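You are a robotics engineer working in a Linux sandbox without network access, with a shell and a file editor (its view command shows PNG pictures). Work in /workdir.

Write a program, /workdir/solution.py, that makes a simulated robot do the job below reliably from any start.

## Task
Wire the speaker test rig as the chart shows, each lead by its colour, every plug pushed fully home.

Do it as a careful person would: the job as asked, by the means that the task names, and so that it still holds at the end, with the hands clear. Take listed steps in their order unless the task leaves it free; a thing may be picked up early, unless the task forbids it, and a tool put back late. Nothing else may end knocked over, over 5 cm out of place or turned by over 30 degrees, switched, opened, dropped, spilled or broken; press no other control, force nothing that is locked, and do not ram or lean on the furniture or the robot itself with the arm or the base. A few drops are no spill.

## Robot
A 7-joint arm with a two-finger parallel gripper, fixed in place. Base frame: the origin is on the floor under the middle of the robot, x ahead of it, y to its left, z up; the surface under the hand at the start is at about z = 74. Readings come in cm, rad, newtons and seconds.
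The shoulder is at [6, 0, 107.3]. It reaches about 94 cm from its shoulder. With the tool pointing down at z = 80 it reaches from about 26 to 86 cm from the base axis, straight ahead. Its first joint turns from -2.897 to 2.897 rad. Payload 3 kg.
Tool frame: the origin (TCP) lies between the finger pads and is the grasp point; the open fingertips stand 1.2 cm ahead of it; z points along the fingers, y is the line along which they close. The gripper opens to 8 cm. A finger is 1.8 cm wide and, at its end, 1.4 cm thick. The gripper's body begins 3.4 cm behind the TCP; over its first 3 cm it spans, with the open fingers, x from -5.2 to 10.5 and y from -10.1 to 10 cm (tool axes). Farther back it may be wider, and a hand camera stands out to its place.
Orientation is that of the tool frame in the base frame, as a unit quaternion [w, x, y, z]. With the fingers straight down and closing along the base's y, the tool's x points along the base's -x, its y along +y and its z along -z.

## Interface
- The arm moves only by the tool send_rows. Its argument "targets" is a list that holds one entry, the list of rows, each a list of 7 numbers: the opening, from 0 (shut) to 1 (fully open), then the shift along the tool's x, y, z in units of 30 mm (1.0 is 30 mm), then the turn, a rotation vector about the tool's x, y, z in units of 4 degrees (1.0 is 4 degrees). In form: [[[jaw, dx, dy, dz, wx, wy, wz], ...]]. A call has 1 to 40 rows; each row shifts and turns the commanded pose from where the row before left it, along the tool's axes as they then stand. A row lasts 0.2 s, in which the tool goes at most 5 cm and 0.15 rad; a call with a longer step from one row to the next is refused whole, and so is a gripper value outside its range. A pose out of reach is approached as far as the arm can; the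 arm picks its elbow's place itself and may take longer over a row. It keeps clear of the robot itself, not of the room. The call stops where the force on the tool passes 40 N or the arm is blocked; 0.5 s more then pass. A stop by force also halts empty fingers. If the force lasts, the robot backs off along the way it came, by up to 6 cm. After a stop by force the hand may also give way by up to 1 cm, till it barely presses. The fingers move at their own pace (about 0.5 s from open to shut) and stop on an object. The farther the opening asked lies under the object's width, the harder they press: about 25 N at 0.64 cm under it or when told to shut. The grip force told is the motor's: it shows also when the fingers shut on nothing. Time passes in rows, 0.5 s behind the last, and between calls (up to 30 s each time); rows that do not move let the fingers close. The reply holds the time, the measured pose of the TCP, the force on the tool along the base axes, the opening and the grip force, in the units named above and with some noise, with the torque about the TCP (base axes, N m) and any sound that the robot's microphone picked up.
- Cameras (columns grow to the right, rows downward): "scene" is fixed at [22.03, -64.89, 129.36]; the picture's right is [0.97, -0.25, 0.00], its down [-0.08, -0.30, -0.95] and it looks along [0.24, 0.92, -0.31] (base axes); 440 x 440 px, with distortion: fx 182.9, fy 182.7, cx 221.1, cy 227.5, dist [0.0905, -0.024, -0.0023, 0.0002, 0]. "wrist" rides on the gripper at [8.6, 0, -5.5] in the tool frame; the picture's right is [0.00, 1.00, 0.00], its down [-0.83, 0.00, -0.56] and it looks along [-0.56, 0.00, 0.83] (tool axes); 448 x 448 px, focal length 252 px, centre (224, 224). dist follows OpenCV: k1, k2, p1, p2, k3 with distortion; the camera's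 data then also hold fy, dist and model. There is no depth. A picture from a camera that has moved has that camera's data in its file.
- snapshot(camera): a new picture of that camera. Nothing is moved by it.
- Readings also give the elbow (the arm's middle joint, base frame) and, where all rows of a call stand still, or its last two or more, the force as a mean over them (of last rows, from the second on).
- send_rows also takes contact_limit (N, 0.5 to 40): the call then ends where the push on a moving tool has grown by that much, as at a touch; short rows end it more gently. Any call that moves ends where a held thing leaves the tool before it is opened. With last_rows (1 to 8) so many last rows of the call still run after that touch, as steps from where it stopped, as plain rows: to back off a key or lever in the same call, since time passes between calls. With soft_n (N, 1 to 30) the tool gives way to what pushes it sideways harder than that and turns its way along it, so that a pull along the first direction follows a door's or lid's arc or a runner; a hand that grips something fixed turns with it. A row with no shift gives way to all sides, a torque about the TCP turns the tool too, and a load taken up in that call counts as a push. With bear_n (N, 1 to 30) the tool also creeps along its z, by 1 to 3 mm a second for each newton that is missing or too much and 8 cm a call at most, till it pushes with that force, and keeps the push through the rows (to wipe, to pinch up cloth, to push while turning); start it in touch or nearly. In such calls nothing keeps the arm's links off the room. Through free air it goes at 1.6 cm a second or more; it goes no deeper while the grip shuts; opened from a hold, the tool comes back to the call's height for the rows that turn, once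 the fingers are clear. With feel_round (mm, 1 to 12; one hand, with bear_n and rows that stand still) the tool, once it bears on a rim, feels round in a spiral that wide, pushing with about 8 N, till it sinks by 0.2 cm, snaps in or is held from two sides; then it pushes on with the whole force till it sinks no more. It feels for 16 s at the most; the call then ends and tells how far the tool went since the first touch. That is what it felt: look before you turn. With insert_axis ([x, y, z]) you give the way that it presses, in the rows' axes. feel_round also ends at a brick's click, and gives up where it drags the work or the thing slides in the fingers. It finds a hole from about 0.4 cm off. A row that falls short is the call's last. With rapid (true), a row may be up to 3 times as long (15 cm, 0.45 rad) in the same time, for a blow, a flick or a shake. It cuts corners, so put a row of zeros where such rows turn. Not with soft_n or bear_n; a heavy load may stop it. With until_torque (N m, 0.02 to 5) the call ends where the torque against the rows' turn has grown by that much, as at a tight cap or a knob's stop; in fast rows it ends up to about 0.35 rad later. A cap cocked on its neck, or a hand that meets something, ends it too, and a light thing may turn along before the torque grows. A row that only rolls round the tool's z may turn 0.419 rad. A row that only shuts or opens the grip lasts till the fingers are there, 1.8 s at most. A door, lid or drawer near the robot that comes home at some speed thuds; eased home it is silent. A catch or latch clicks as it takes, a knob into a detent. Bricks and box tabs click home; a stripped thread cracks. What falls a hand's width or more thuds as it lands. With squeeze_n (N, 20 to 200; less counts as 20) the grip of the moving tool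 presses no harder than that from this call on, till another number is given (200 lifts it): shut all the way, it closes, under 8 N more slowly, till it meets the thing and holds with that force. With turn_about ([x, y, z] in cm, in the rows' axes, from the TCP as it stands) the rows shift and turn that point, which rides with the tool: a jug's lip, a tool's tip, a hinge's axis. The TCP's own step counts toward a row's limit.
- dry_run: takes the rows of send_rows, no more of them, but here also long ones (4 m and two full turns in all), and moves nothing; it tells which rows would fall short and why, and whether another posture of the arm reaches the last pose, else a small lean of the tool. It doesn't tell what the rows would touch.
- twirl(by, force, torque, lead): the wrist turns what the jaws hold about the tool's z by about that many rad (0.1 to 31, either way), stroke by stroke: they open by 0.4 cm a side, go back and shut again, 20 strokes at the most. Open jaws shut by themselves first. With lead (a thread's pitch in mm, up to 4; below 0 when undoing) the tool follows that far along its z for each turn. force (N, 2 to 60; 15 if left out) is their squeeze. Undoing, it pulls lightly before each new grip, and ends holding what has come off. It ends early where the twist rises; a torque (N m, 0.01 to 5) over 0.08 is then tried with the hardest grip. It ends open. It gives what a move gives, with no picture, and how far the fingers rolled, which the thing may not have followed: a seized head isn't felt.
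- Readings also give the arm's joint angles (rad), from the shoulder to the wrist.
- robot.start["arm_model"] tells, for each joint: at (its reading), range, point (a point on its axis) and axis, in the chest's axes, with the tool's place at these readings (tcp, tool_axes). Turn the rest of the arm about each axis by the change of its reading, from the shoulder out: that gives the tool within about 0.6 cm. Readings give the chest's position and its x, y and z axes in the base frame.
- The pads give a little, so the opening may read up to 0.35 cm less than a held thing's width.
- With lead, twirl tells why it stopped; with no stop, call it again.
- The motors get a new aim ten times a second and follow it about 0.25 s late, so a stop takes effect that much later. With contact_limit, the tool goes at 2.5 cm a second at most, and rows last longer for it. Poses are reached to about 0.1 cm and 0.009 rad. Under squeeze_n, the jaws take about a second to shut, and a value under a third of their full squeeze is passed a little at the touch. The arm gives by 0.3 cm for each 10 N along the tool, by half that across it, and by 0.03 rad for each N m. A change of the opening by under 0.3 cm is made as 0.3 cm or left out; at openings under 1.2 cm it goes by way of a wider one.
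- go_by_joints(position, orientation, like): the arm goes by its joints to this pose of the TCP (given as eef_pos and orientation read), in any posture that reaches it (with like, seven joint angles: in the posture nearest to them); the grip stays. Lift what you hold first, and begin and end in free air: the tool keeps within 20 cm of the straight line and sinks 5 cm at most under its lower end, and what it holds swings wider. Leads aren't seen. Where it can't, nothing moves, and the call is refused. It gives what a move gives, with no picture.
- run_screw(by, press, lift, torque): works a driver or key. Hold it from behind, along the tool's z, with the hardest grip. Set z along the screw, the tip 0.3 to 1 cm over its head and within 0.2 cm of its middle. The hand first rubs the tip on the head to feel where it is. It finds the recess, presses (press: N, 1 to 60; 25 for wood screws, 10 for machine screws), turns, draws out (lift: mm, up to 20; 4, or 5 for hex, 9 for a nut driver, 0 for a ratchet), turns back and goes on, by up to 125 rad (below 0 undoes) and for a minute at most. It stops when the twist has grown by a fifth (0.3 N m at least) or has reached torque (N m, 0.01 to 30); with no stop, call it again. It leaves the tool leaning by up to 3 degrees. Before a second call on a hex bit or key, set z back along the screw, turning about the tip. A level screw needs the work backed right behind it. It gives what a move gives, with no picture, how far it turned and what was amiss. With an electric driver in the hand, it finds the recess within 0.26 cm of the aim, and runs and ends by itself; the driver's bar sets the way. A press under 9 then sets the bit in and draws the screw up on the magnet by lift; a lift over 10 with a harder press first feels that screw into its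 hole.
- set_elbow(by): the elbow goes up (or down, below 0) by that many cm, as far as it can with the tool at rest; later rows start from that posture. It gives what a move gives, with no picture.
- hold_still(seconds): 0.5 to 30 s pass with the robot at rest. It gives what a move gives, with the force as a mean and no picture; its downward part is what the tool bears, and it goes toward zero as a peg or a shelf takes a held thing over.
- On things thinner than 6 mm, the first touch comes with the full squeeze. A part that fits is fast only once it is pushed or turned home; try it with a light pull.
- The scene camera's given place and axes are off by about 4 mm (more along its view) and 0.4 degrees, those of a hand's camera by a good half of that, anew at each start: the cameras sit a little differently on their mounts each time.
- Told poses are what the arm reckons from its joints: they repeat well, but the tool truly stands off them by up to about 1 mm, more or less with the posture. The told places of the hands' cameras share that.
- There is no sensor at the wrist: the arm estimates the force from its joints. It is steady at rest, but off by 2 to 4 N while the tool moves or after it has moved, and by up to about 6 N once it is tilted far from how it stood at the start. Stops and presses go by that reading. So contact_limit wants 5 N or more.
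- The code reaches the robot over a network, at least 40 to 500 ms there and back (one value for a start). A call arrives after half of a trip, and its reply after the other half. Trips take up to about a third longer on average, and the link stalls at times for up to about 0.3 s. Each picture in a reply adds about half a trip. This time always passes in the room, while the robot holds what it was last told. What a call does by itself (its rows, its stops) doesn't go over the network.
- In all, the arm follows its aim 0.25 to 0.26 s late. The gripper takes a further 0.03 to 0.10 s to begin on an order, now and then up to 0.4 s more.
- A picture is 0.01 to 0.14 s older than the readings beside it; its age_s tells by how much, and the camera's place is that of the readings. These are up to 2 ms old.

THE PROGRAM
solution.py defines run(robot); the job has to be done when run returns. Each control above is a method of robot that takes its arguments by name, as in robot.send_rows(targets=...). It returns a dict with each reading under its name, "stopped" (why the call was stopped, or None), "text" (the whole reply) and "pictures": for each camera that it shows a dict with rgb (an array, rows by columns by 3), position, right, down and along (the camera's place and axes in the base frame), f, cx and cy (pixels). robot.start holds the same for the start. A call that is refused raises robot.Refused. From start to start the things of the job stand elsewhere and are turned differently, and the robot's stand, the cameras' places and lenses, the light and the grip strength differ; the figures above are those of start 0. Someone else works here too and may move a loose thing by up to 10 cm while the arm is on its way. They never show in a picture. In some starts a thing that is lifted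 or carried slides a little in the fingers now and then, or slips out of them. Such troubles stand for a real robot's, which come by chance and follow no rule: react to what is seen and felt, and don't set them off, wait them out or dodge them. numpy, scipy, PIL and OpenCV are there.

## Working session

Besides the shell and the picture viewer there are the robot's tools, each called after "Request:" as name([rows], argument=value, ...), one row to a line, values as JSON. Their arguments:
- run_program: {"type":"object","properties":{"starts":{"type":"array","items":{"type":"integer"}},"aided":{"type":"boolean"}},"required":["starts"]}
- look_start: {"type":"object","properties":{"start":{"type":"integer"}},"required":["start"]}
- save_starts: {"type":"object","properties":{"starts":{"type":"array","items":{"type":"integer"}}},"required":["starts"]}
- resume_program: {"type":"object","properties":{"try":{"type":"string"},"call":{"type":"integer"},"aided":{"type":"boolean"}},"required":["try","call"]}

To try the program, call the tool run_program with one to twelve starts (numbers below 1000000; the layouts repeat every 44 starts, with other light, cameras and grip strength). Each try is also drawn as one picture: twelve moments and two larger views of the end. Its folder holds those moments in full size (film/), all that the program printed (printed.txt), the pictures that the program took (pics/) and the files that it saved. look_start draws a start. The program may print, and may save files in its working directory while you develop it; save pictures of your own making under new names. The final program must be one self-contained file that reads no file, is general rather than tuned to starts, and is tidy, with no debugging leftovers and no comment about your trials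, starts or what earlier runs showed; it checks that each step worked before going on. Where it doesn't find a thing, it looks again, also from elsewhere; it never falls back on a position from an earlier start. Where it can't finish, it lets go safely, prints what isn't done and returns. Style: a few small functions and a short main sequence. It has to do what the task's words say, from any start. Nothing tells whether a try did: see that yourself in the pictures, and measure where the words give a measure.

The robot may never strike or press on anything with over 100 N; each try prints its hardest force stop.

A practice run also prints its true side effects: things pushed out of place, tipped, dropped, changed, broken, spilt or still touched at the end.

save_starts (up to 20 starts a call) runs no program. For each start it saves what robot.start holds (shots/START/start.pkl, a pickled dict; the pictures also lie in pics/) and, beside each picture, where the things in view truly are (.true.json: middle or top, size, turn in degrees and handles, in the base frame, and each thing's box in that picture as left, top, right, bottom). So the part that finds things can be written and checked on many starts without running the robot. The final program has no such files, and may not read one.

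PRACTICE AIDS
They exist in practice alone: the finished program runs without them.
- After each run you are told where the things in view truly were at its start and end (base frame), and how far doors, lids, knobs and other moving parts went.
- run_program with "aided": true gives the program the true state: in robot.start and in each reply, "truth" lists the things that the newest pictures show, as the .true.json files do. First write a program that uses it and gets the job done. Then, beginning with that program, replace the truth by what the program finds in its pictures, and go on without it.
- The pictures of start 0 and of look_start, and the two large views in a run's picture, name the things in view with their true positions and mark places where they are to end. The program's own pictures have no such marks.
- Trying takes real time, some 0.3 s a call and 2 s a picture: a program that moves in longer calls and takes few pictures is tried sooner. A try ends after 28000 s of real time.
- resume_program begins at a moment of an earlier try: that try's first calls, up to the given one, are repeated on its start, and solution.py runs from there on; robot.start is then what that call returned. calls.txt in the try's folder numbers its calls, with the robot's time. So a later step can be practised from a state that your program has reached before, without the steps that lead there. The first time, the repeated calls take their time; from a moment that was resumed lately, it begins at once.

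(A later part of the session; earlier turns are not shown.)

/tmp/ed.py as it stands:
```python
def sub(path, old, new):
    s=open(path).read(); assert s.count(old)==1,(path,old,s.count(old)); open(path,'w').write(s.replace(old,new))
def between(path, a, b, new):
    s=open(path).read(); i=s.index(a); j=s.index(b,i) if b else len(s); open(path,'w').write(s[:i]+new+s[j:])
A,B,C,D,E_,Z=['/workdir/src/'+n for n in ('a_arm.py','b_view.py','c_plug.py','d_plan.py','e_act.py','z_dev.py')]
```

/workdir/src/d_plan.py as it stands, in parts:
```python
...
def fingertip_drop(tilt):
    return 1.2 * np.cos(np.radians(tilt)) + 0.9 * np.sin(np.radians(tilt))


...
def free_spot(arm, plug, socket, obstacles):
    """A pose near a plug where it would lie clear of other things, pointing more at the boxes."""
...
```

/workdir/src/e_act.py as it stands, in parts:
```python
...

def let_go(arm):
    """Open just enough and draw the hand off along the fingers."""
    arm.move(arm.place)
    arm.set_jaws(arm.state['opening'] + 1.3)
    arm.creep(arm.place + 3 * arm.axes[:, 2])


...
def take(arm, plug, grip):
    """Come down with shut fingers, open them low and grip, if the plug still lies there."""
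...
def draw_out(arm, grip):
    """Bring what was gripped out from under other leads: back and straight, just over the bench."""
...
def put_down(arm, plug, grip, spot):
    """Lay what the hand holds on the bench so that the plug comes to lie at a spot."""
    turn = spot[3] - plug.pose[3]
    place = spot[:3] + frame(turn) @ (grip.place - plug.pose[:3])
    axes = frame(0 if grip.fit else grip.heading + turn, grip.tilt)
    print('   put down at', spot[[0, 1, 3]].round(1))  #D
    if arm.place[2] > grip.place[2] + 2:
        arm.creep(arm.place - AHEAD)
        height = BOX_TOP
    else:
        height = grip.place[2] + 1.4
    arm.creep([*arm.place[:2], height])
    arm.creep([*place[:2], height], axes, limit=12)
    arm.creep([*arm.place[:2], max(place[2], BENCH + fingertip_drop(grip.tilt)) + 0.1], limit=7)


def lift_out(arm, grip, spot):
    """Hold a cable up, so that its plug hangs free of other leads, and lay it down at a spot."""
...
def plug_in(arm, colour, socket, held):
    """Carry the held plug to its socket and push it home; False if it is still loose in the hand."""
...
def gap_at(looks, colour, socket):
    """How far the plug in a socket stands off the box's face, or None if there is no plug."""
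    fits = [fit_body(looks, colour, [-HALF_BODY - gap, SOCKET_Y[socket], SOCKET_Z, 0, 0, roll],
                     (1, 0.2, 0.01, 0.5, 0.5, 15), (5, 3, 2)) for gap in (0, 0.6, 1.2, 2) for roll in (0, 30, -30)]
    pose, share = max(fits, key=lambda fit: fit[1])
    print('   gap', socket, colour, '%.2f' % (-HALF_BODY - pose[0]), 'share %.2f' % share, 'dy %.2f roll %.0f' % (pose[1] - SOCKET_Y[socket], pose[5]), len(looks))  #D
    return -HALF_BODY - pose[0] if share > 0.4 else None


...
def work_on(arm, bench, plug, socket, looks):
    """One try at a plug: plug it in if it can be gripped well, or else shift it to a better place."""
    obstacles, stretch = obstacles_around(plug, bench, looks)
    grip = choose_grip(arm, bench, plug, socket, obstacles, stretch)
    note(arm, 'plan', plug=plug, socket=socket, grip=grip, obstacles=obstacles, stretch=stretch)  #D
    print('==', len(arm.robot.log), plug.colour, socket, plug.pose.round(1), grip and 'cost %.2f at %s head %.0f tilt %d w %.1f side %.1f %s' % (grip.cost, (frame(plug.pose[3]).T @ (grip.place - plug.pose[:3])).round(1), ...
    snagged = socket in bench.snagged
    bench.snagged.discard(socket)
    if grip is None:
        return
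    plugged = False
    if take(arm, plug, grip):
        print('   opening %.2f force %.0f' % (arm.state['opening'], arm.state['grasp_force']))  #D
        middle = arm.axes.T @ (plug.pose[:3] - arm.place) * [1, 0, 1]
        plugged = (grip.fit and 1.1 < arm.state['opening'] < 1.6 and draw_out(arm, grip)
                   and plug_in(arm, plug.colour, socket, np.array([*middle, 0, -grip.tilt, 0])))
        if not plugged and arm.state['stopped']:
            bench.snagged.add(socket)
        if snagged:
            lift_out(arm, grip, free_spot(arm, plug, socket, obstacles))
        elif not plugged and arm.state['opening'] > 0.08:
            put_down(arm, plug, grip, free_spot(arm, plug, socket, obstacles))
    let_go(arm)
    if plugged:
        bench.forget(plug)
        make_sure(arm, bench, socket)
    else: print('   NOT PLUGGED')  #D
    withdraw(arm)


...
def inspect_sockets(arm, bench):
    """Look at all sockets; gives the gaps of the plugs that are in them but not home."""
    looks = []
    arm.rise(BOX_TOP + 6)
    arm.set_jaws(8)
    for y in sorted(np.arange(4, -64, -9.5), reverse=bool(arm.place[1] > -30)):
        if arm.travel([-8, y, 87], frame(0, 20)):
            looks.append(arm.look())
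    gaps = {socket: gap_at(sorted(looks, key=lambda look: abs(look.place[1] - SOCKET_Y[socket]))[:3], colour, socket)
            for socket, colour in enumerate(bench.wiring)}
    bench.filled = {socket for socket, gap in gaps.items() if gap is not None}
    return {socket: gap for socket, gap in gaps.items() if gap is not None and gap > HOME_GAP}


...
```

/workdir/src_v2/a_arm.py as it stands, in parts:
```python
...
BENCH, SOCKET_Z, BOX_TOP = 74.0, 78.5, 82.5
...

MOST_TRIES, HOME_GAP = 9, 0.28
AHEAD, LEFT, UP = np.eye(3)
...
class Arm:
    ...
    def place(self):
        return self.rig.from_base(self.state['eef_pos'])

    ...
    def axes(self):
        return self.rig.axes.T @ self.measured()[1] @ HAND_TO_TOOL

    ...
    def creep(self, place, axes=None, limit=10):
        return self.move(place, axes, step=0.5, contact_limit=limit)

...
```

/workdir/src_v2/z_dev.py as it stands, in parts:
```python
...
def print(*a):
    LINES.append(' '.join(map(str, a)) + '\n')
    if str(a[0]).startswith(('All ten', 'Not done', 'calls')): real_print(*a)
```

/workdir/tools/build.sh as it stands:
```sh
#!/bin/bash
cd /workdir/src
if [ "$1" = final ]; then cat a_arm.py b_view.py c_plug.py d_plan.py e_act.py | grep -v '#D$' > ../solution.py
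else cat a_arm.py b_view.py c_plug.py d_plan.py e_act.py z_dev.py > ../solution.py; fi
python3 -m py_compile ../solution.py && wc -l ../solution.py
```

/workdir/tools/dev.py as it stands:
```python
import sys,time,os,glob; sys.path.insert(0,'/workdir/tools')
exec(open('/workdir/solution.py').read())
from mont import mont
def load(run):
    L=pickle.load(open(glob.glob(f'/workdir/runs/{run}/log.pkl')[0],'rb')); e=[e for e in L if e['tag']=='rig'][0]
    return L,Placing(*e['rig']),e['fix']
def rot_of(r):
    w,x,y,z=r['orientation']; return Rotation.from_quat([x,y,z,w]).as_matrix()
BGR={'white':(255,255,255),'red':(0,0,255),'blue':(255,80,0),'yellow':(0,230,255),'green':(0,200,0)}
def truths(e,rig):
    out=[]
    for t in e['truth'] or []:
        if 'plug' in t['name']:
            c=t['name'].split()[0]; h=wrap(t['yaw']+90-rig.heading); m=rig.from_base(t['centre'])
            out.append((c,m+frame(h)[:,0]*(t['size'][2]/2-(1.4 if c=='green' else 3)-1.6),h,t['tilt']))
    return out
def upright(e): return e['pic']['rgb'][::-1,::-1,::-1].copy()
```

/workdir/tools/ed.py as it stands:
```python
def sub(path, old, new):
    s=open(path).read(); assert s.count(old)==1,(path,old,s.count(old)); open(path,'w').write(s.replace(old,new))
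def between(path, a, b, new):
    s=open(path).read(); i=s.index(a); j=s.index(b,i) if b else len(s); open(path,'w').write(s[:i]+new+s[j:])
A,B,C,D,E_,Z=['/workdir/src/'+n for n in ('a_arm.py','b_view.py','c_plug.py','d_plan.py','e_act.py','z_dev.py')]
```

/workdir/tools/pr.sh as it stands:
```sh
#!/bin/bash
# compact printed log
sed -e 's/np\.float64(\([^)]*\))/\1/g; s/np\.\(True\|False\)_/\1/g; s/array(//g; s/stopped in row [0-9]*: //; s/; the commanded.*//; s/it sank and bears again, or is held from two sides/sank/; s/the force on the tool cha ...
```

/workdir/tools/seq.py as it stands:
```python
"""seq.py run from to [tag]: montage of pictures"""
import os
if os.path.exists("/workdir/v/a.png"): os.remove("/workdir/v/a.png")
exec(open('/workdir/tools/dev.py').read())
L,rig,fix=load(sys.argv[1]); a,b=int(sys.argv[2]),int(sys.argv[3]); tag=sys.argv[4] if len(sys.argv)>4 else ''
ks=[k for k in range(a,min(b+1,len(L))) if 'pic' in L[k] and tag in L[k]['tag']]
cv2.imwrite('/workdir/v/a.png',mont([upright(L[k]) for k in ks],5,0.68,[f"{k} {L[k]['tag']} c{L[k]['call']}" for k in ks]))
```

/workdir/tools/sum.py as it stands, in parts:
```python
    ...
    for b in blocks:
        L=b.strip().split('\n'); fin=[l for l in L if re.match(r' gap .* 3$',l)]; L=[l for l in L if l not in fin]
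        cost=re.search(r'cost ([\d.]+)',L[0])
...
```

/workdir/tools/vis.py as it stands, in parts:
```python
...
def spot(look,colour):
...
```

```bash
cd /workdir && cat > /tmp/e.py <<'E'
exec(open('tools/ed.py').read())
sub(E_,"SOCKET_Y[socket]))[:3], colour","SOCKET_Y[socket]))[:2], colour")
sub(E_,"if share > 0.4 else None","if share > 0.35 else None")
sub(A,"MOST_TRIES, HOME_GAP = 9,","MOST_TRIES, HOME_GAP = 12,")
sub(E_,'''    """Lay what the hand holds on the bench so that the plug comes to lie at a spot."""''','''    """Lay what the hand holds on the bench so that the plug lies at a spot; False if it is held back."""''')
sub(E_,"""    arm.creep([*place[:2], height], axes, limit=12)
    arm.creep([*arm.place[:2], max(place[2], BENCH + fingertip_drop(grip.tilt)) + 0.1], limit=7)
""","""    arrived = arm.creep([*place[:2], height], axes)
    arm.creep([*arm.place[:2], max(place[2], BENCH + fingertip_drop(grip.tilt)) + 0.1], limit=7)
    return arrived
""")
between(E_,"    snagged = socket in bench.snagged","    let_go(arm)\n    if plugged",'''    snagged = socket in bench.snagged
    bench.snagged.discard(socket)
    if grip is None:
        return
    plugged, gripped = False, take(arm, plug, grip)
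    print('   opening %.2f force %.0f' % (arm.state['opening'], arm.state['grasp_force']))  #D
    if gripped and grip.fit and 1.1 < arm.state['opening'] < 1.6:
        middle = arm.axes.T @ (plug.pose[:3] - arm.place) * [1, 0, 1]
        plugged = draw_out(arm, grip) and plug_in(arm, plug.colour, socket, np.array([*middle, 0, -grip.tilt, 0]))
    if not plugged:
        free = not arm.state['stopped']
        if gripped and snagged:
            lift_out(arm, grip, free_spot(arm, plug, socket, obstacles))
        elif gripped and arm.state['opening'] > 0.08:
            free &= put_down(arm, plug, grip, free_spot(arm, plug, socket, obstacles))
        if not free and not snagged:
            bench.snagged.add(socket)
''')
E
python3 /tmp/e.py && tools/build.sh
```

```text
1128 ../solution.py
```

Request:
run_program(starts=[4,6,8,18,20,23,25,27,28,29,30,32])

```text
start 4: the program ran to its end; ended at 732 s after 454 calls; force stops 0; side effects: none; picture: runs/019_start4/film.png
truly, at the start (base frame, cm): white lead middle [36.3, 29.2, 74.3]; white plug middle [41.8, 40.8, 74.7], turned -41.0 degrees; white plug middle [47.1, 36.2, 74.7], turned -41.0 degrees; red lead middle [27.5, 44.7, 74.3]; red plug middle [35.4, 54.8, 74.7], turned -54.0 degrees; red plug middle [39.6, 49.1, 74.7], turned -54.0 degrees; blue lead middle [51.6, 4.3, 74.3]; blue plug middle [56.7, 16.1, 74.7], turned -39.0 degrees; blue plug middle [62.1, 11.7, 74.7], turned -39.0 degrees; yellow lead middle [44.4, 18.2, 74.3]; yellow plug middle [51.8, 28.7, 74.7], turned -51.0 degrees; yellow plug middle [56.2, 23.3, 74.7], turned -51.0 degrees; green lead middle [69.0, -4.1, 74.3]; green plug middle [72.1, 7.6, 74.7], turned -32.0 degrees; green plug middle [78.1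, 3.9, 74.7], turned -32.0 degrees
truly, at the end (base frame, cm): white lead middle [38.4, 41.8, 76.1]; white plug middle [40.5, 56.0, 78.5], turned -45.0 degrees; white plug middle [50.3, 46.1, 78.5], turned -45.0 degrees; red lead middle [39.6, 40.2, 76.4]; red plug middle [44.0, 52.5, 78.5], turned -45.0 degrees; red plug middle [53.5, 42.9, 78.5], turned -45.0 degrees; blue lead middle [54.6, 25.2, 76.3]; yellow lead middle [57.4, 22.5, 76.3]; yellow plug middle [71.5, 24.9, 78.5], turned -46.0 degrees; green lead middle [72.8, 6.7, 76.4]; green plug middle [76.7, 18.7, 78.5], turned -45.0 degrees; green plug middle [84.8, 10.5, 78.5], turned -45.0 degrees
truly, parts that move: door lever turns from 0 (shut) to 40 (open) degrees: -0 at the start, -0 to -0 on the way, -0 at the end
All ten plugs are home.
calls 453 pictures 80 time 728.2

start 6: the program ran to its end; ended at 784 s after 403 calls; force stops 0; side effects: none; picture: runs/019_start6/film.png
truly, at the start (base frame, cm): white lead middle [35.3, 39.8, 74.3]; white plug middle [46.3, 46.4, 74.7], turned -75.0 degrees; white plug middle [48.1, 39.6, 74.7], turned -75.0 degrees; red lead middle [21.4, 43.0, 74.3]; red plug middle [29.5, 53.0, 74.7], turned -55.0 degrees; red plug middle [33.5, 47.2, 74.7], turned -55.0 degrees; blue lead middle [45.8, 12.5, 74.3]; blue plug middle [56.3, 20.0, 74.7], turned -70.0 degrees; blue plug middle [58.7, 13.5, 74.7], turned -70.0 degrees; yellow lead middle [49.8, 24.2, 74.3]; yellow plug middle [56.1, 35.5, 74.7], turned -45.0 degrees; yellow plug middle [61.0, 30.6, 74.7], turned -45.0 degrees; green lead middle [52.8, -1.9, 74.1]; green plug middle [61.2, 6.8, 74.7], turned -61.0 degrees; green plug middle [64.6, 0.7, 74.7], turned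 -61.0 degrees
truly, at the end (base frame, cm): white lead middle [34.7, 45.3, 76.4]; white plug middle [36.9, 59.5, 78.5], turned -45.0 degrees; white plug middle [46.8, 49.6, 78.5], turned -45.0 degrees; red lead middle [36.1, 43.6, 76.5]; red plug middle [40.4, 56.0, 78.5], turned -45.0 degrees; red plug middle [50.0, 46.5, 78.5], turned -45.0 degrees; blue lead middle [50.9, 28.8, 76.4]; blue plug middle [54.9, 41.5, 78.5], turned -45.0 degrees; blue plug middle [64.5, 31.9, 78.5], turned -45.0 degrees; yellow lead middle [54.7, 25.0, 76.4]; yellow plug middle [58.1, 38.3, 78.5], turned -45.0 degrees; yellow plug middle [68.0, 28.4, 78.5], turned -45.0 degrees; green lead middle [68.8, 10.8, 76.3]; green plug middle [73.1, 22.2, 78.5], turned -46.0 degrees; green plug middle [81.2, 14.1, 78.5], turned -45.0 degrees
All ten plugs are home.
calls 402 pictures 71 time 780.5

start 8: the program ran to its end; ended at 754 s after 436 calls; force stops 0; side effects: none; picture: runs/019_start8/film.png
truly, at the start (base frame, cm): white lead middle [46.2, 18.9, 74.3]; white plug middle [50.9, 30.9, 74.7], turned -37.0 degrees; white plug middle [56.5, 26.7, 74.7], turned -37.0 degrees; red lead middle [33.9, 33.1, 74.3]; red plug middle [43.2, 42.1, 74.7], turned -62.0 degrees; red plug middle [46.5, 35.9, 74.7], turned -62.0 degrees; blue lead middle [53.0, 0.5, 74.2]; blue plug middle [57.2, 12.7, 74.7], turned -35.0 degrees; blue plug middle [63.0, 8.8, 74.7], turned -35.0 degrees; yellow lead middle [62.9, 6.5, 74.3]; yellow plug middle [66.4, 18.9, 74.7], turned -32.0 degrees; yellow plug middle [72.4, 15.3, 74.7], turned -32.0 degrees; green lead middle [80.6, -10.4, 74.3]; green plug middle [85.3, 0.7, 74.7], turned -40.0 degrees; green plug middle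 [90.7, -3.8, 74.7], turned -40.0 degrees
truly, at the end (base frame, cm): white lead middle [45.1, 34.8, 76.5]; white plug middle [47.5, 48.9, 78.5], turned -45.0 degrees; white plug middle [57.4, 39.0, 78.5], turned -45.0 degrees; red lead middle [46.6, 33.3, 76.3]; red plug middle [51.1, 45.4, 78.5], turned -45.0 degrees; red plug middle [60.6, 35.9, 78.5], turned -45.0 degrees; blue plug middle [65.6, 30.9, 78.5], turned -45.0 degrees; yellow plug middle [68.7, 27.7, 78.5], turned -45.0 degrees
All ten plugs are home.
calls 435 pictures 71 time 750.4

start 18: the program ran to its end; ended at 611 s after 410 calls; force stops 0; side effects: none; picture: runs/019_start18/film.png
truly, at the start (base frame, cm): white lead middle [46.8, 29.9, 74.3]; white plug middle [50.2, 42.3, 74.7], turned -32.0 degrees; white plug middle [56.2, 38.6, 74.7], turned -32.0 degrees; red lead middle [38.2, 37.0, 74.3]; red plug middle [39.7, 49.8, 74.7], turned -22.0 degrees; red plug middle [46.2, 47.1, 74.7], turned -22.0 degrees; blue lead middle [57.3, 13.3, 74.3]; blue plug middle [66.4, 22.4, 74.7], turned -61.0 degrees; blue plug middle [69.8, 16.3, 74.7], turned -61.0 degrees; yellow lead middle [54.8, 22.9, 74.3]; yellow plug middle [59.5, 35.0, 74.7], turned -37.0 degrees; yellow plug middle [65.1, 30.8, 74.7], turned -37.0 degrees; green lead middle [67.8, -0.5, 74.3]; green plug middle [72.0, 10.9, 74.7], turned -37.0 degrees; green plug middle [77.5, 6.6, 74.7], turned -37.0 degrees
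truly, at the end (base frame, cm): white lead middle [41.5, 45.4, 76.4]; white plug middle [44.0, 59.5, 78.5], turned -45.0 degrees; white plug middle [53.9, 49.6, 78.5], turned -45.0 degrees; red lead middle [43.0, 44.0, 76.4]; red plug middle [47.5, 56.0, 78.5], turned -45.0 degrees; red plug middle [57.1, 46.4, 78.5], turned -45.0 degrees; blue lead middle [58.2, 28.6, 76.4]; yellow lead middle [61.7, 25.0, 76.3]; green lead middle [76.2, 10.2, 76.3]; green plug middle [88.2, 13.9, 78.5], turned -45.0 degrees
truly, parts that move: door lever turns from 0 (shut) to 40 (open) degrees: -0 at the start, -0 to -0 on the way, -0 at the end
All ten plugs are home.
calls 409 pictures 70 time 607.9

start 20: the program ran to its end; ended at 727 s after 453 calls; force stops 0; side effects: none; picture: runs/019_start20/film.png
truly, at the start (base frame, cm): white lead middle [31.3, 33.3, 74.3]; white plug middle [42.1, 40.3, 74.7], turned -73.0 degrees; white plug middle [44.2, 33.6, 74.7], turned -73.0 degrees; red lead middle [16.2, 34.9, 74.3]; red plug middle [24.7, 44.6, 74.7], turned -57.0 degrees; red plug middle [28.5, 38.7, 74.7], turned -57.0 degrees; blue lead middle [48.0, 8.6, 74.3]; blue plug middle [54.4, 19.8, 74.7], turned -46.0 degrees; blue plug middle [59.3, 14.8, 74.7], turned -46.0 degrees; yellow lead middle [39.1, 18.5, 74.3]; yellow plug middle [47.1, 28.6, 74.7], turned -54.0 degrees; yellow plug middle [51.2, 22.9, 74.7], turned -54.0 degrees; green lead middle [60.5, -0.8, 74.3]; green plug middle [69.8, 7.0, 74.7], turned -67.0 degrees; green plug middle [72.6, 0.6, 74.7], turned -67.0 degrees
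truly, at the end (base frame, cm): white lead middle [31.7, 42.0, 76.4]; white plug middle [33.4, 56.0, 78.5], turned -45.0 degrees; white plug middle [43.3, 46.1, 78.5], turned -45.0 degrees; red lead middle [33.1, 39.5, 76.2]; red plug middle [36.9, 52.5, 78.5], turned -45.0 degrees; red plug middle [46.4, 42.9, 78.5], turned -45.0 degrees; blue lead middle [48.9, 24.0, 76.5]; blue plug middle [51.4, 38.0, 78.5], turned -45.0 degrees; blue plug middle [60.9, 28.4, 78.5], turned -45.0 degrees; yellow lead middle [50.4, 22.4, 76.3]; yellow plug middle [54.6, 34.8, 78.5], turned -45.0 degrees; yellow plug middle [64.5, 24.9, 78.5], turned -45.0 degrees; green lead middle [65.7, 6.7, 76.4]; green plug middle [69.6, 18.7, 78.5], turned -45.0 degrees; green plug middle [77.7, 10.5, 78.5], turned -45.0 degrees
All ten plugs are home.
calls 452 pictures 79 time 724.4

start 23: the program ran to its end; ended at 651 s after 419 calls; force stops 0; side effects: none; picture: runs/019_start23/film.png
truly, at the start (base frame, cm): white lead middle [36.2, -13.5, 74.3]; white plug middle [48.7, -10.6, 74.7], turned -93.0 degrees; white plug middle [48.4, -17.6, 74.7], turned -93.0 degrees; red lead middle [40.2, -0.5, 74.3]; red plug middle [52.5, 3.3, 74.7], turned -89.0 degrees; red plug middle [52.7, -3.7, 74.7], turned -89.0 degrees; blue lead middle [38.6, -40.8, 74.4]; blue plug middle [51.5, -40.7, 74.7], turned -105.0 degrees; blue plug middle [49.6, -47.5, 74.7], turned -105.0 degrees; yellow lead middle [40.3, -35.3, 74.4]; yellow plug middle [50.5, -27.4, 74.7], turned -68.0 degrees; yellow plug middle [53.1, -33.9, 74.7], turned -68.0 degrees; green lead middle [33.4, -64.7, 74.3]; green plug middle [43.2, -57.6, 74.7], turned -71.0 degrees; green plug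 middle [45.5, -64.3, 74.7], turned -71.0 degrees
truly, at the end (base frame, cm): white lead middle [46.7, -7.8, 76.1]; white plug middle [58.2, 1.0, 78.5], turned -90.0 degrees; white plug middle [58.2, -13.0, 78.5], turned -90.0 degrees; red lead middle [46.4, -9.7, 76.5]; red plug middle [58.2, -4.0, 78.5], turned -90.0 degrees; red plug middle [58.2, -17.5, 78.5], turned -90.0 degrees; blue lead middle [46.4, -31.2, 76.3]; blue plug middle [58.2, -24.5, 78.5], turned -90.0 degrees; blue plug middle [58.2, -38.0, 78.5], turned -90.0 degrees; yellow lead middle [47.1, -34.0, 76.3]; yellow plug middle [58.2, -29.0, 78.5], turned -90.0 degrees; yellow plug middle [58.2, -43.0, 78.5], turned -90.0 degrees; green lead middle [46.2, -56.7, 76.3]; green plug middle [57.4, -51.0, 78.5], turned -90.0 degrees; green plug middle [57.4, -62.5, 78.4], turned -90.0 degrees
truly, parts that move: door lever turns from 0 (shut) to 40 (open) degrees: -0 at the start, -0 to -0 on the way, -0 at the end
All ten plugs are home.
calls 418 pictures 69 time 647.8

start 25: the program ran to its end; ended at 1125 s after 640 calls; force stops 0; side effects: none; picture: runs/019_start25/film.png
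truly, at the start (base frame, cm): white lead middle [41.1, -0.6, 74.4]; white plug middle [52.4, -3.6, 74.7], turned -127.0 degrees; white plug middle [50.8, -10.4, 74.7], turned -121.0 degrees; red lead middle [42.8, 7.6, 74.4]; red plug middle [56.1, 9.0, 74.7], turned -97.0 degrees; red plug middle [53.9, 2.4, 74.7], turned -98.0 degrees; blue lead middle [40.2, -28.2, 74.3]; blue plug middle [52.8, -30.9, 74.7], turned -118.0 degrees; blue plug middle [49.5, -37.1, 74.7], turned -118.0 degrees; yellow lead middle [39.4, -16.7, 74.3]; yellow plug middle [52.3, -16.3, 74.7], turned -104.0 degrees; yellow plug middle [50.6, -23.1, 74.7], turned -104.0 degrees; green lead middle [45.0, -43.4, 74.3]; green plug middle [57.1, -43.6, 74.7], turned -108.0 degrees; green plug middle [55.0, -50.2, 74.7], turned -108.0 degrees
truly, at the end (base frame, cm): white lead middle [51.8, 4.9, 76.5]; white plug middle [63.2, 11.0, 78.5], turned 81.0 degrees; white plug middle [63.2, -3.0, 78.5], turned -90.0 degrees; red lead middle [52.6, 2.7, 76.8]; red plug middle [63.2, 6.0, 78.5], turned -90.0 degrees; red plug middle [63.2, -7.5, 78.5], turned -90.0 degrees; blue lead middle [51.5, -22.6, 76.5]; blue plug middle [63.2, -14.5, 78.5], turned -90.0 degrees; yellow lead middle [51.5, -24.8, 76.3]; yellow plug middle [63.2, -33.0, 78.5], turned -90.0 degrees; green lead middle [51.2, -46.8, 76.3]; green plug middle [62.4, -41.0, 78.5], turned -90.0 degrees; green plug middle [62.4, -52.5, 78.5], turned -90.0 degrees; purple cloth middle [57.5, -74.0, 75.4], its own corners [[45.8, -68.9, 75.2], [48.0, -79.9, 74.1], [62.6, -83.8, 74.1], [66.4, -62.9, 74.1]], 34% lying open
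All ten plugs are home.
calls 639 pictures 129 time 1121.2

start 27: the program ran to its end; ended at 592 s after 399 calls; force stops 0; side effects: none; picture: runs/019_start27/film.png
truly, at the start (base frame, cm): white lead middle [45.8, 21.4, 74.4]; white plug middle [43.7, 34.2, 74.7], turned -5.0 degrees; white plug middle [50.6, 33.3, 74.7], turned -7.0 degrees; red lead middle [41.9, 31.4, 74.3]; red plug middle [42.1, 44.2, 74.7], turned -16.0 degrees; red plug middle [48.8, 42.3, 74.7], turned -17.0 degrees; blue lead middle [52.5, 8.6, 74.3]; blue plug middle [62.0, 17.2, 74.7], turned -64.0 degrees; blue plug middle [65.1, 10.9, 74.7], turned -64.0 degrees; yellow lead middle [45.9, 17.5, 74.5]; yellow plug middle [55.3, 27.4, 74.7], turned -56.0 degrees; yellow plug middle [57.5, 20.7, 74.7], turned -55.0 degrees; green lead middle [76.5, -7.3, 74.3]; green plug middle [76.3, 4.9, 74.7], turned -16.0 degrees; green plug middle [83.0, 2.9, 74.7], turned -16.0 degrees
truly, at the end (base frame, cm): white lead middle [36.7, 43.1, 76.4]; white plug middle [40.4, 56.0, 78.5], turned -45.0 degrees; white plug middle [50.3, 46.1, 78.5], turned -45.0 degrees; red lead middle [40.0, 39.8, 76.3]; red plug middle [44.0, 52.5, 78.5], turned -45.0 degrees; red plug middle [53.5, 42.9, 78.5], turned -45.0 degrees
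All ten plugs are home.
calls 398 pictures 68 time 589.0

start 28: the program ran to its end; ended at 647 s after 435 calls; force stops 0; side effects: none; picture: runs/019_start28/film.png
truly, at the start (base frame, cm): white lead middle [32.7, 41.5, 74.3]; white plug middle [43.7, 48.3, 74.7], turned -74.0 degrees; white plug middle [45.6, 41.6, 74.7], turned -74.0 degrees; red lead middle [24.6, 48.6, 74.3]; red plug middle [32.6, 58.7, 74.7], turned -54.0 degrees; red plug middle [36.7, 53.0, 74.7], turned -54.0 degrees; blue lead middle [51.6, 23.9, 74.4]; blue plug middle [57.5, 35.3, 74.7], turned -43.0 degrees; blue plug middle [62.6, 30.6, 74.7], turned -43.0 degrees; yellow lead middle [51.0, 28.1, 74.3]; yellow plug middle [56.7, 39.6, 74.7], turned -42.0 degrees; yellow plug middle [61.9, 34.9, 74.7], turned -42.0 degrees; green lead middle [70.4, -0.6, 74.3]
truly, at the end (base frame, cm): white lead middle [37.9, 49.0, 76.4]; white plug middle [40.4, 63.1, 78.5], turned -45.0 degrees; white plug middle [50.3, 53.2, 78.5], turned -45.0 degrees; red lead middle [39.4, 47.7, 76.3]; red plug middle [44.0, 59.5, 78.5], turned -45.0 degrees; red plug middle [53.5, 50.0, 78.5], turned -45.0 degrees; blue lead middle [54.7, 32.1, 76.7]; yellow lead middle [56.7, 31.9, 76.6]; green lead middle [72.8, 13.8, 76.4]
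truly, parts that move: door lever turns from 0 (shut) to 40 (open) degrees: -0 at the start, -0 to -0 on the way, -0 at the end
All ten plugs are home.
calls 434 pictures 75 time 644.2

start 29: the program ran to its end; ended at 794 s after 518 calls; force stops 0; side effects: none; picture: runs/019_start29/film.png
truly, at the start (base frame, cm): white lead middle [39.3, 27.5, 74.3]; red lead middle [26.9, 39.1, 74.3]; blue lead middle [42.8, 10.4, 74.2]; blue plug middle [51.3, 20.1, 74.7], turned -57.0 degrees; blue plug middle [55.1, 14.2, 74.7], turned -57.0 degrees; yellow lead middle [56.3, 18.1, 74.3]; yellow plug middle [56.7, 31.0, 74.7], turned -18.0 degrees; yellow plug middle [63.4, 28.8, 74.7], turned -18.0 degrees; green lead middle [73.5, -4.9, 74.3]; green plug middle [77.3, 6.6, 74.7], turned -35.0 degrees; green plug middle [83.0, 2.6, 74.7], turned -35.0 degrees
truly, at the end (base frame, cm): white lead middle [36.7, 41.8, 76.0]; red lead middle [39.6, 40.1, 76.6]; blue lead middle [54.7, 25.0, 76.4]; yellow lead middle [58.5, 21.2, 76.3]; yellow plug middle [71.6, 24.9, 78.5], turned -45.0 degrees; green lead middle [72.8, 6.7, 76.4]; green plug middle [76.6, 18.6, 78.5], turned -45.0 degrees; green plug middle [84.8, 10.5, 78.5], turned -45.0 degrees; purple cloth middle [96.5, -8.1, 75.4], its own corners [[84.6, -12.8, 75.2], [94.0, -19.0, 74.1], [107.1, -11.5, 74.1], [95.0, 6.0, 74.1]], 34% lying open
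truly, parts that move: door lever turns from 0 (shut) to 40 (open) degrees: -0 at the start, -0 to -0 on the way, -0 at the end
Not done: empty sockets: []; not surely home: [2]
calls 517 pictures 100 time 791.5

start 30: the program ran to its end; ended at 869 s after 558 calls; force stops 0; side effects: none; picture: runs/019_start30/film.png
truly, at the start (base frame, cm): white lead middle [40.9, 40.6, 74.3]; white plug middle [47.5, 51.7, 74.7], turned -47.0 degrees; white plug middle [52.3, 46.6, 74.7], turned -47.0 degrees; red lead middle [29.0, 49.7, 74.3]; red plug middle [36.6, 60.1, 74.7], turned -52.0 degrees; red plug middle [40.9, 54.5, 74.7], turned -52.0 degrees; blue lead middle [54.3, 19.5, 74.4]; blue plug middle [66.7, 25.3, 74.7], turned -75.0 degrees; blue plug middle [66.3, 18.1, 74.7], turned -77.0 degrees; yellow lead middle [49.0, 22.9, 74.4]; yellow plug middle [52.0, 35.3, 74.7], turned -27.0 degrees; yellow plug middle [57.6, 32.5, 74.7], turned -30.0 degrees; green lead middle [65.2, 2.3, 74.3]; green plug middle [73.0, 11.6, 74.7], turned -57.0 degrees; green plug middle [76.8, 5.7, 74.7], turned -57.0 degrees
truly, at the end (base frame, cm): white lead middle [37.9, 49.1, 76.4]; white plug middle [40.4, 63.1, 78.5], turned -45.0 degrees; white plug middle [50.3, 53.2, 78.5], turned -45.0 degrees; red lead middle [39.4, 48.6, 76.2]; red plug middle [44.0, 59.5, 78.5], turned -45.0 degrees; red plug middle [53.5, 50.0, 78.5], turned -45.0 degrees; blue plug middle [58.5, 45.0, 78.5], turned -45.0 degrees; blue plug middle [68.0, 35.5, 78.5], turned -45.0 degrees; yellow plug middle [71.6, 32.0, 78.5], turned 135.0 degrees; yellow plug middle [61.7, 41.8, 78.5], turned 156.0 degrees; green lead middle [72.7, 13.9, 76.4]; green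 plug middle [76.6, 25.7, 78.5], turned -45.0 degrees; green plug middle [84.8, 17.6, 78.5], turned -45.0 degrees
All ten plugs are home.
calls 557 pictures 102 time 866.1

start 32: the program ran to its end; ended at 765 s after 446 calls; force stops 0; side effects: none; picture: runs/019_start32/film.png
truly, at the start (base frame, cm): white lead middle [29.7, 32.7, 74.3]; white plug middle [37.4, 43.1, 74.7], turned -52.0 degrees; white plug middle [41.6, 37.5, 74.7], turned -52.0 degrees; red lead middle [23.5, 42.9, 74.3]; red plug middle [28.0, 55.0, 74.7], turned -36.0 degrees; red plug middle [33.7, 50.9, 74.7], turned -36.0 degrees; blue lead middle [34.2, 11.0, 74.2]; blue plug middle [43.4, 20.0, 74.7], turned -62.0 degrees; blue plug middle [46.8, 13.8, 74.7], turned -62.0 degrees; yellow lead middle [52.3, 12.9, 74.3]; yellow plug middle [53.2, 25.7, 74.7], turned -20.0 degrees; yellow plug middle [59.8, 23.3, 74.7], turned -20.0 degrees; green lead middle [62.1, 3.1, 74.3]; green plug middle [68.0, 13.7, 74.7], turned -46.0 degrees; green plug middle [72.9, 8.6, 74.7], turned -46.0 degrees
truly, at the end (base frame, cm): white lead middle [31.2, 41.8, 76.4]; white plug middle [33.4, 56.0, 78.5], turned -45.0 degrees; white plug middle [43.3, 46.1, 78.5], turned -45.0 degrees; red lead middle [32.6, 40.1, 76.4]; red plug middle [36.9, 52.5, 78.5], turned -45.0 degrees; red plug middle [46.5, 42.9, 78.5], turned -45.0 degrees; blue lead middle [47.3, 25.5, 76.3]; blue plug middle [51.4, 38.0, 78.5], turned -45.0 degrees; blue plug middle [61.0, 28.4, 78.5], turned -45.0 degrees; yellow lead middle [51.2, 21.4, 76.3]; yellow plug middle [54.6, 34.8, 78.5], turned -45.0 degrees; yellow plug middle [64.5, 24.9, 78.5], turned -45.0 degrees; green lead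 middle [65.7, 6.7, 76.3]; green plug middle [69.6, 18.7, 78.5], turned -45.0 degrees; green plug middle [77.7, 10.5, 78.5], turned -45.0 degrees
All ten plugs are home.
calls 445 pictures 74 time 761.2
```

```bash
cd /workdir; python3 tools/sum.py 019 | sed -e 's/lookout [0-9 -]*|//g; s/cal \[[^]]*\]//; s/| above \[[^]]*\]//; s/| feel [^|]*//; s/| depth [^|]*//; s/force 2[0-9]//; s/, .plug_in_loose_ends.//g' | cut -c1-400
```

```text
# 019_start18  29 0.13 | order 1023547689
   70 green 9 [-13.4 -62.1 74.7 -44.1 0.1 0. ] cost 0.00 at [-0.5 -0. 1. ] head -44 tilt 15 w 3.0 side 0.0 fit  0.67 | short 0.08 | opening 1.33 force 37 | held [ 0.59 0.04 -1.24 -0.01 -12.15 0.02] 0.78  front -12.7 | push 27.6, past home -0.05 | gap 9 green 0.25  0.82 dy 0.00 roll -2 1 | gap 0 white -0.00  0.80 dy -0.02 roll -2 2 | gap 1 red 0.04  0.75 dy -0.01 roll 3 2 | gap 2 white 0.07  0.76 d
# 019_start20  29 0.14 | order 031225744689
   35 white 2 [ -2.6 -28.2 74.7 -58.3 0.7 4.3] cost 2.11 at [-9. -0.5 1.1] head -21 tilt 8 w 2.2 side 0.0 SHIFT  0.88 | short 0.14 | opening 0.29 force 32 | put down at [-11. -23.2 0. ] | NOT PLUGGED
   59 blue 4 [-12.5 -40.5 74.7 -0.7 0.7 -5.7] cost 1.56 at [-9.3 0.2 0.7] head -1 tilt 8 w 2.2 side 0.0 SHIFT  0.09 | short 0.10 | opening 0.29 force 32 | put down at [-11. -37.5 0. ] | NOT PLUGGED
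   81 green 9 [-12.1 -66.7 74.7 -37.7 2.1 4.8] cost 0.00 at [-0.5 0. 0.9] head -38 tilt 15 w 3.0 side 0.0 fit  0.66 | short 0.09 | opening 1.33 force 32 | held [ 0.36 -0.08 -1.2 0.04 -15.1 0.04] 0.84  front -14.6 | push 25.9, past home 0.10 | gap 9 green 0.07  0.78 dy -0.11 roll -4 1 | gap 0 white 0.06  0.86 dy 0.02 roll 0 2 | gap 1 red 0.05  0.74 dy 0.04 roll 1 2 | gap 2 white 0.05  0.82 dy 0.02 
# 019_start23  29 0.09 | order 0231547689
   68 green 9 [-12.8 -65. 74.7 -43.9 2.4 -1.5] cost 0.00 at [-0.5 -0. 0.9] head -44 tilt 15 w 3.0 side 0.0 fit  0.65 | short 0.10 | opening 1.33  | held [ 0.5 0.06 -1.25 0.17 -13.97 -0.01] 0.85  front -14.5 | push 26.9, past home -0.25 | gap 9 green 0.71  0.78 dy 0.04 roll 4 1 | push 27.7, past home -0.25 | gap 9 green 0.22  0.80 dy 0.03 roll 2 1 | gap 0 white 0.05  0.82 dy 0.00 roll -1 2 | gap 1 
# 019_start25  29 0.07 | order 31000075444689200
   26 white 0 [ -4.9 -19.8 74.8 -12.5 0.8 1.5] cost 0.73 at [-1.3 0. 0.9] head -2 tilt 20 w 3.3 side -1.0 fit  0.82 | [106] stop in ['take']: contact | short 0.94 | opening 3.27 force 0 | NOT PLUGGED
   30 white 0 [ -5.5 -19.4 74.8 -24.7 0.8 1.5] cost 1.59 at [-4.9 -0. 0.6] head -26 tilt 8 w 2.2 side 0.0 SHIFT  0.87 | short 0.13 | opening 0.27  | NOT PLUGGED
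   37 white 0 [-14.4 -18.9 75.3 -0.7 4.7 3.7] cost 1.31 at [-1.3 0. 0.8] head -1 tilt 15 w 3.0 side -2.2 fit  0.78 | short 0.14 | opening 1.33  | held [ 2.29 -0.09 -1.28 -0.01 -24.8 0.12] 0.59  front -25.3 | push 8.8, past home 1.29 | gap 0 white 1.65  0.22 dy -0.01 roll -0 1
   46 white 0 [-2.4 -0.6 74.9 62.8 3.1 -0.8] cost 2.02 at [-6.6 2.6 0.4] head 5 tilt 8 w 2.2 side -2.2 SHIFT  0.56 | short 0.05 | opening 0.27  | put down at [-11. 0.4 0. ] | [196] stop in ['put_down']: contact | NOT PLUGGED | [201] stop in ['withdraw']: contact | hooked [-11.6 -0.8 85.4]
   86 blue 4 [-12. -41.5 74.7 -28.7 2.1 -1.8] cost 1.74 at [-10.8 0.1 0.6] head -27 tilt 8 w 2.2 side 0.0 SHIFT  0.0 | short 0.08 | opening 0.30  | put down at [-12. -37.5 0. ] | NOT PLUGGED
   90 blue 4 [-12.7 -40.7 74.8 -16.6 -1. -6.2] cost 1.68 at [-10.2 -0.1 0.6] head -15 tilt 8 w 2.2 side 0.0 SHIFT  0.0 | short 0.12 | opening 0.30  | put down at [-11. -37.7 0. ] | NOT PLUGGED
   94 blue 4 [-11.5 -40. 74.8 -15.2 0.1 -4.1] cost 1.42 at [-0.5 0.2 0.9] head -15 tilt 15 w 2.3 side 0.0 fit  0.73 | short 0.04 | opening 1.33  | held [ 0.46 -0.18 -1.27 0.14 -13.64 0. ] 0.83  front -14.1 | push 29.5, past home 0.21 | gap 4 blue 0.14  0.68 dy 0.00 roll 2 1
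   127 white 0 [-5. -1.8 74.8 33.3 -2.2 -1.7] cost 1.51 at [-6.6 1. 0.8] head 5 tilt 8 w 2.2 side 0.0 SHIFT  0.75 | short 0.08 | opening 0.27  | NOT PLUGGED
   136 white 0 [-20.4 1.2 74.7 -36.2 0.3 4.1] cost 0.20 at [-0.5 0. 1. ] head -36 tilt 20 w 3.0 side 2.2 fit  0.83 | short 0.04 | opening 1.33  | held [ 0.15 -0.12 -1.04 0.04 -19.3 -0.05] 0.82  front -19.8 | push 29.0, past home 0.05 | gap 0 white -0.03  0.81 dy -0.01 roll 1 1 | gap 0 white 0.00  0.82 dy -0.01 roll 0 2 | gap 1 red 0.03  0.78 dy -0.01 roll 2 2 | gap 2 white 0.06  0.84 dy -0.02 roll
# 019_start27  29 0.11 | order 0132547689
   68 green 9 [ -8. -66.9 74.7 -29.4 1.5 3.6] cost 0.00 at [-0.5 -0. 0.9] head -29 tilt 15 w 3.0 side 0.0 fit  0.71 | short 0.09 | opening 1.32 force 32 | held [ 0.28 -0.09 -1.09 -0.11 -15.1 0.07] 0.81  front -15.6 | push 27.8, past home 0.05 | gap 9 green 0.16  0.75 dy -0.08 roll -2 1 | gap 0 white 0.06  0.85 dy 0.01 roll -1 2 | gap 1 red 0.05  0.79 dy 0.00 roll -0 2 | gap 2 white 0.03  0.87 dy 0
# 019_start28  28 0.17 | order 31027544689
   20 red 1 [-9.9 1.4 74.7 44.1 0.9 -5.3] cost 0.00 at [-0.5 -0. 0.9] head 44 tilt 15 w 3.0 side 0.0 fit  0.85 | short 0.08 | opening 1.31 force 30 | held [ 0.42 0.01 -1.19 -0.12 -14.7 0.05] 0.79  front -14.7 | push 26.3, past home 0.13 | gap 1 red 0.29  0.75 dy -0.02 roll -3 1 | push 28.4, past home -0.25 | gap 1 red 0.15  0.80 dy -0.01 roll -2 1
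   54 blue 4 [ -9.3 -32.1 74.7 15.2 1.3 5.4] cost 1.76 at [0.6 0. 0.9] head -5 tilt 15 w 3.7 side -1.0 SHIFT  0.77 | short 0.07 | opening 1.33  | put down at [-11. -26.1 0. ] | NOT PLUGGED
   76 green 9 [-11.9 -64.9 74.7 -39.5 2.1 -1.4] cost 0.00 at [-0.5 0. 0.9] head -39 tilt 15 w 3.0 side 0.0 fit  0.79 | short 0.04 | opening 1.33 force 30 | held [ 0.46 -0.03 -1.08 0.04 -14.08 -0.04] 0.79  front -14.6 | push 31.0, past home 0.15 | gap 9 green 0.04  0.64 dy -0.04 roll -4 1 | gap 0 white 0.13  0.83 dy 0.00 roll -1 2 | gap 1 red 0.15  0.76 dy -0.00 roll -1 2 | gap 2 white 0.06  0.85 d
# 019_start29       29 0.24 | order 0231754689
   23 white 2 [ -9.3 -18.3 74.8 -40.6 -1.1 3.7] cost 0.00 at [-0.5 -0. 0.9] head -41 tilt 15 w 3.0 side 0.0 fit  0.86 | short 0.05 | opening 1.32 force 38 | held [ 0.12 -0.12 -1.06 -0.02 -10.54 0.05] 0.71  front -11.0 | push 27.0, past home -2.14 | gap 2 white 1.17  0.46 dy 0.19 roll 3 1 | push 27.2, past home -1.07 | gap 2 white 2.26  0.56 dy -0.04 roll -1 1 | push 25.8, past home -2.12 | gap 2 w
   64 blue 6 [-16.7 -36.5 74.7 -5.3 0.8 0.1] cost 0.28 at [-0.5 0. 1.4] head -5 tilt 20 w 3.0 side 0.0 fit  0.81 | [318] stop in ['take']: contact | short 0.29 | opening 1.26 force 38 | held [ 0.06 -0.09 -1.97 -0.07 -19.35 0.1 ] 0.77  front -19.9 | push 26.4, past home 0.25 | gap 6 blue 0.05  0.79 dy -0.16 roll -5 1
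   76 green 9 [ -8. -67.4 74.7 -24.8 1.6 2.2] cost 0.00 at [-0.5 0. 0.9] head -25 tilt 15 w 3.0 side 0.0 fit  0.7 | short 0.06 | opening 1.33 force 38 | held [ 0.22 -0.09 -1.07 -0.2 -14.17 0.04] 0.78  front -14.7 | push 28.4, past home 0.20 | gap 9 green -0.14  0.77 dy -0.05 roll -2 1 | gap 0 white 0.17  0.81 dy 0.04 roll -1 2 | gap 1 red 0.17  0.75 dy 0.01 roll 0 2 | gap 2 white 2.00  0.40 dy -0.
# 019_start30  29 0.15 | order 3102247775556589
   38 white 2 [ -4.9 -19.8 74.7 -16.6 1.1 -0.5] cost 0.75 at [-1.3 -0. 1. ] head -17 tilt 26 w 3.0 side -2.2 fit  0.89 | short 0.10 | opening 1.30 force 40 | held [ 0.93 -0.17 -1.49 -0.01 -10.51 -0.05] 0.44  front -19.5 | put down at [-12. -21.8 0. ] | NOT PLUGGED
   55 yellow 7 [ -6.7 -27.2 74.8 -10.9 0.5 1.1] cost 1.45 at [-0.2 0. 0.9] head -11 tilt 15 w 3.0 side -2.2 fit  0.79 | [259] stop in ['take']: contact | short 1.13 | opening 2.98 force 0 | NOT PLUGGED
   59 yellow 7 [ -5.9 -24.7 74.8 -1.1 -0.7 1.8] cost 1.72 at [-9.7 2.1 0.5] head -7 tilt 8 w 2.2 side 0.0 SHIFT  0.02 | short 0.05 | opening 0.20 force 40 | NOT PLUGGED
   72 yellow 5 [ -6.2 -23.8 75. 2.2 0.6 -2.1] cost 0.17 at [-0.5 0. 0.9] head 2 tilt 15 w 3.0 side 2.2 fit  0.81 | [339] stop in ['take']: contact | short 0.83 | opening 2.98 force 0 | NOT PLUGGED
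   76 yellow 5 [ -5.8 -24.1 74.7 33.8 0.6 -2.4] cost 1.42 at [-8.2 -0.1 1. ] head 33 tilt 8 w 2.2 side 0.0 SHIFT  0.35 | short 0.05 | opening 0.22 force 40 | NOT PLUGGED
   83 yellow 5 [ -9.6 -22.3 74.9 10.2 -1.3 3.4] cost 0.02 at [-0.5 0. 0.9] head 10 tilt 15 w 3.0 side 0.0 fit  0.46 | short 0.09 | opening 1.78 force 40 | put down at [-11. -20.3 0. ] | NOT PLUGGED
   108 green 9 [-15. -66.2 74.7 -56.3 2.2 5. ] cost 0.00 at [-0.5 -0. 0.9] head -56 tilt 15 w 3.0 side 0.0 fit  0.66 | short 0.07 | opening 1.31 force 40 | held [ 0.38 -0.19 -1.16 -0. -14.55 0.07] 0.8  front -14.0 | push 27.4, past home 0.18 | gap 9 green 0.05  0.70 dy -0.09 roll -5 1 | gap 0 white 0.09  0.84 dy 0.00 roll 0 2 | gap 1 red 0.10  0.73 dy -0.00 roll 2 2 | gap 2 white 0.08  0.84 dy -0.
# 019_start32  29 0.12 | order 23107546689
   56 blue 6 [-21.8 -40.4 74.7 -79.9 -0.3 10.5] cost 0.19 at [-0.5 -0.2 0.9] head -80 tilt 15 w 2.3 side -1.0 fit  0.75 | short 0.10 | opening 1.33 force 30 | [298] short in ['plug_in']: can: row 8 (row 8: joint 6, 7 at its end (1 is at the shoulder); short by 0.6 cm and 0.017 rad) |joi | put down at [-12. -37.4 0. ] | [303] stop in ['put_down']: contact | NOT PLUGGED | [307] short in ['withdraw']
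   74 green 9 [ -6.4 -61.5 74.7 -1.1 1.6 3.8] cost 0.00 at [-0.5 0. 0.9] head -1 tilt 15 w 3.0 side 0.0 fit  0.71 | short 0.05 | opening 1.33 force 30 | held [ 0.48 0.08 -1.1 -0.02 -11.52 0.02] 0.81  front -12.5 | push 25.3, past home -0.18 | gap 9 green 0.50  0.82 dy -0.04 roll 1 1 | push 26.8, past home -0.03 | gap 9 green 0.20  0.75 dy 0.00 roll 3 1 | gap 0 white 0.04  0.83 dy 0.06 roll -1 2 | 
# 019_start4  29 0.15 | order 023175444689
   53 blue 4 [-17.4 -38.6 74.7 9. 0.2 4.7] cost 1.29 at [ 0.6 -0. 0.9] head 9 tilt 15 w 2.3 side 0.0 SHIFT  0.74 | short 0.09 | opening 1.33  | put down at [-19. -29.6 0. ] | [261] stop in ['put_down']: contact | NOT PLUGGED
   57 blue 4 [-17.9 -31.9 74.8 11.6 2.3 -3.7] cost 1.38 at [-8.2 0. 0.5] head 12 tilt 8 w 2.2 side 0.0 SHIFT  0.16 | short 0.05 | opening 0.31  | NOT PLUGGED
   82 green 9 [-10.7 -63.2 74.7 -22. 2.1 6.3] cost 0.00 at [-0.5 0. 0.9] head -22 tilt 15 w 3.0 side 0.0 fit  0.69 | short 0.11 | opening 1.33  | held [ 0.57 0.13 -1.3 -0.15 -13.68 0.01] 0.82  front -14.2 | push 27.6, past home 0.26 | gap 9 green 0.12  0.65 dy 0.03 roll 1 1 | gap 0 white 0.09  0.81 dy -0.03 roll 0 2 | gap 1 red 0.09  0.78 dy 0.01 roll -4 2 | gap 2 white 0.10  0.85 dy -0.01 roll 4 
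# 019_start6  28 0.11 | order 0231547689
   71 green 9 [-21.8 -63. 74.7 -80.5 0.1 11.1] cost 0.00 at [-0.5 0. 0.9] head -81 tilt 15 w 3.0 side 0.0 fit  0.63 | short 0.10 | opening 1.31 force 42 | held [ 0.46 -0. -1.29 0.01 -12.61 -0.06] 0.81  front -13.1 | push 28.8, past home 0.18 | gap 9 green 0.11  0.64 dy 0.05 roll 3 1 | gap 0 white 0.05  0.81 dy -0.01 roll -2 2 | gap 1 red 0.02  0.78 dy -0.02 roll -3 2 | gap 2 white 0.06  0.84 dy -0
# 019_start8  29 0.14 | order 31002754689
   26 white 0 [-12.1 -15.3 74.7 8.7 0.4 0.4] cost 1.62 at [-9.3 0.1 0.6] head 7 tilt 8 w 2.2 side 0.0 SHIFT  0.21 | short 0.08 | opening 0.29 force 31 | put down at [-11. -11.3 0. ] | NOT PLUGGED
   60 blue 6 [-17.2 -37.8 74.7 6.4 1. 4.3] cost 0.26 at [-0.5 -0. 1.4] head 6 tilt 15 w 2.3 side 0.0 fit  0.86 | short 0.06 | opening 1.28 force 31 | held [ 1.79 0.04 -2.04 -0.11 -11.2 0.16] 0.77  front -12.2 | push 25.9, past home 0.73 | gap 6 blue 0.14  0.70 dy -0.06 roll -3 1 | travel refused [-12. -64. 92.]
   66 green 8 [ -8.2 -60.9 74.6 6.3 1.5 -4.2] cost 0.00 at [-0.5 0. 1. ] head 6 tilt 15 w 3.0 side 0.0 fit  0.68 | short 0.09 | opening 1.32 force 31 | held [ 0.44 0. -1.21 -0.02 -14.1 -0.06] 0.72  front -14.6 | push 25.7, past home 0.17 | gap 8 green 0.08  0.60 dy -0.06 roll -8 1 | travel refused [-12. -64. 92.]
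   72 green 9 [ -7.4 -67.4 74.7 -22.1 1.3 4.4] cost 0.00 at [-0.5 -0. 0.9] head -22 tilt 15 w 3.0 side 0.0 fit  0.69 | short 0.10 | opening 1.32 force 31 | held [ 0.59 -0.02 -1.27 0.1 -13.73 0. ] 0.79  front -14.2 | push 26.0, past home 0.31 | gap 9 green 0.15  0.63 dy -0.01 roll -16 1 | gap 0 white 0.04  0.83 dy 0.01 roll -0 2 | gap 1 red 0.02  0.80 dy -0.01 roll 1 2 | gap 2 white 0.06  0.82 dy -
```

```bash
cd /workdir && sed -i "s/gap \.\* 3\$/gap .* 2\$/" tools/sum.py && grep -c "gap .\* 2" tools/sum.py; bash tools/pr.sh 019_start29 | cut -c1-160 | awk '/^==/{p=($3=="white"&&$4==2)} p'; bash tools/pr.sh 019_start29 | tail -46 | grep -v "gap [013-9]" | cut -c1-150; python3 tools/seq.py 019_start29 20 34
```

```text
0
== 23 white 2 [ -9.3 -18.3 74.8 -40.6 -1.1 3.7] cost 0.00 at [-0.5 -0. 0.9] head -41 tilt 15 w 3.0 side 0.0 fit
 above [-0.13 -0.05 -0.01 -0.18 0.61 -2.18] 0.86
 short 0.05
 opening 1.32 force 38
 held [ 0.12 -0.12 -1.06 -0.02 -10.54 0.05] 0.71 guess [ 0.27 0. -1.06 0. -15. 0. ] front -11.0
 hole [ 0. -0.03 0.01]
 feel [0.83 0.04 0.16] sank
 push 27.0, past home -2.14
 depth [0.86 0.04 0.18] None
 gap 2 white 1.17 share 0.46 dy 0.19 roll 3 1
 push 27.2, past home -1.07
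 gap 2 white 2.26 share 0.56 dy -0.04 roll -1 1
 push 25.8, past home -2.12
 gap 2 white 2.66 share 0.82 dy 0.00 roll -1 1
 gap 2 white 2.00 share 0.40 dy -0.15 roll 6 2
 push 28.3, past home -1.65
 gap 2 white 2.62 share 0.44 dy 0.13 roll -12 2
 push 25.5, past home -2.59
 gap 2 white 2.61 share 0.43 dy 0.07 roll -11 2
 push 28.7, past home -2.59
 gap 2 white 2.57 share 0.44 dy 0.10 roll -9 2
Not done: empty sockets: []; not surely home: [2]
calls 517 pictures 100 time 791.5
```

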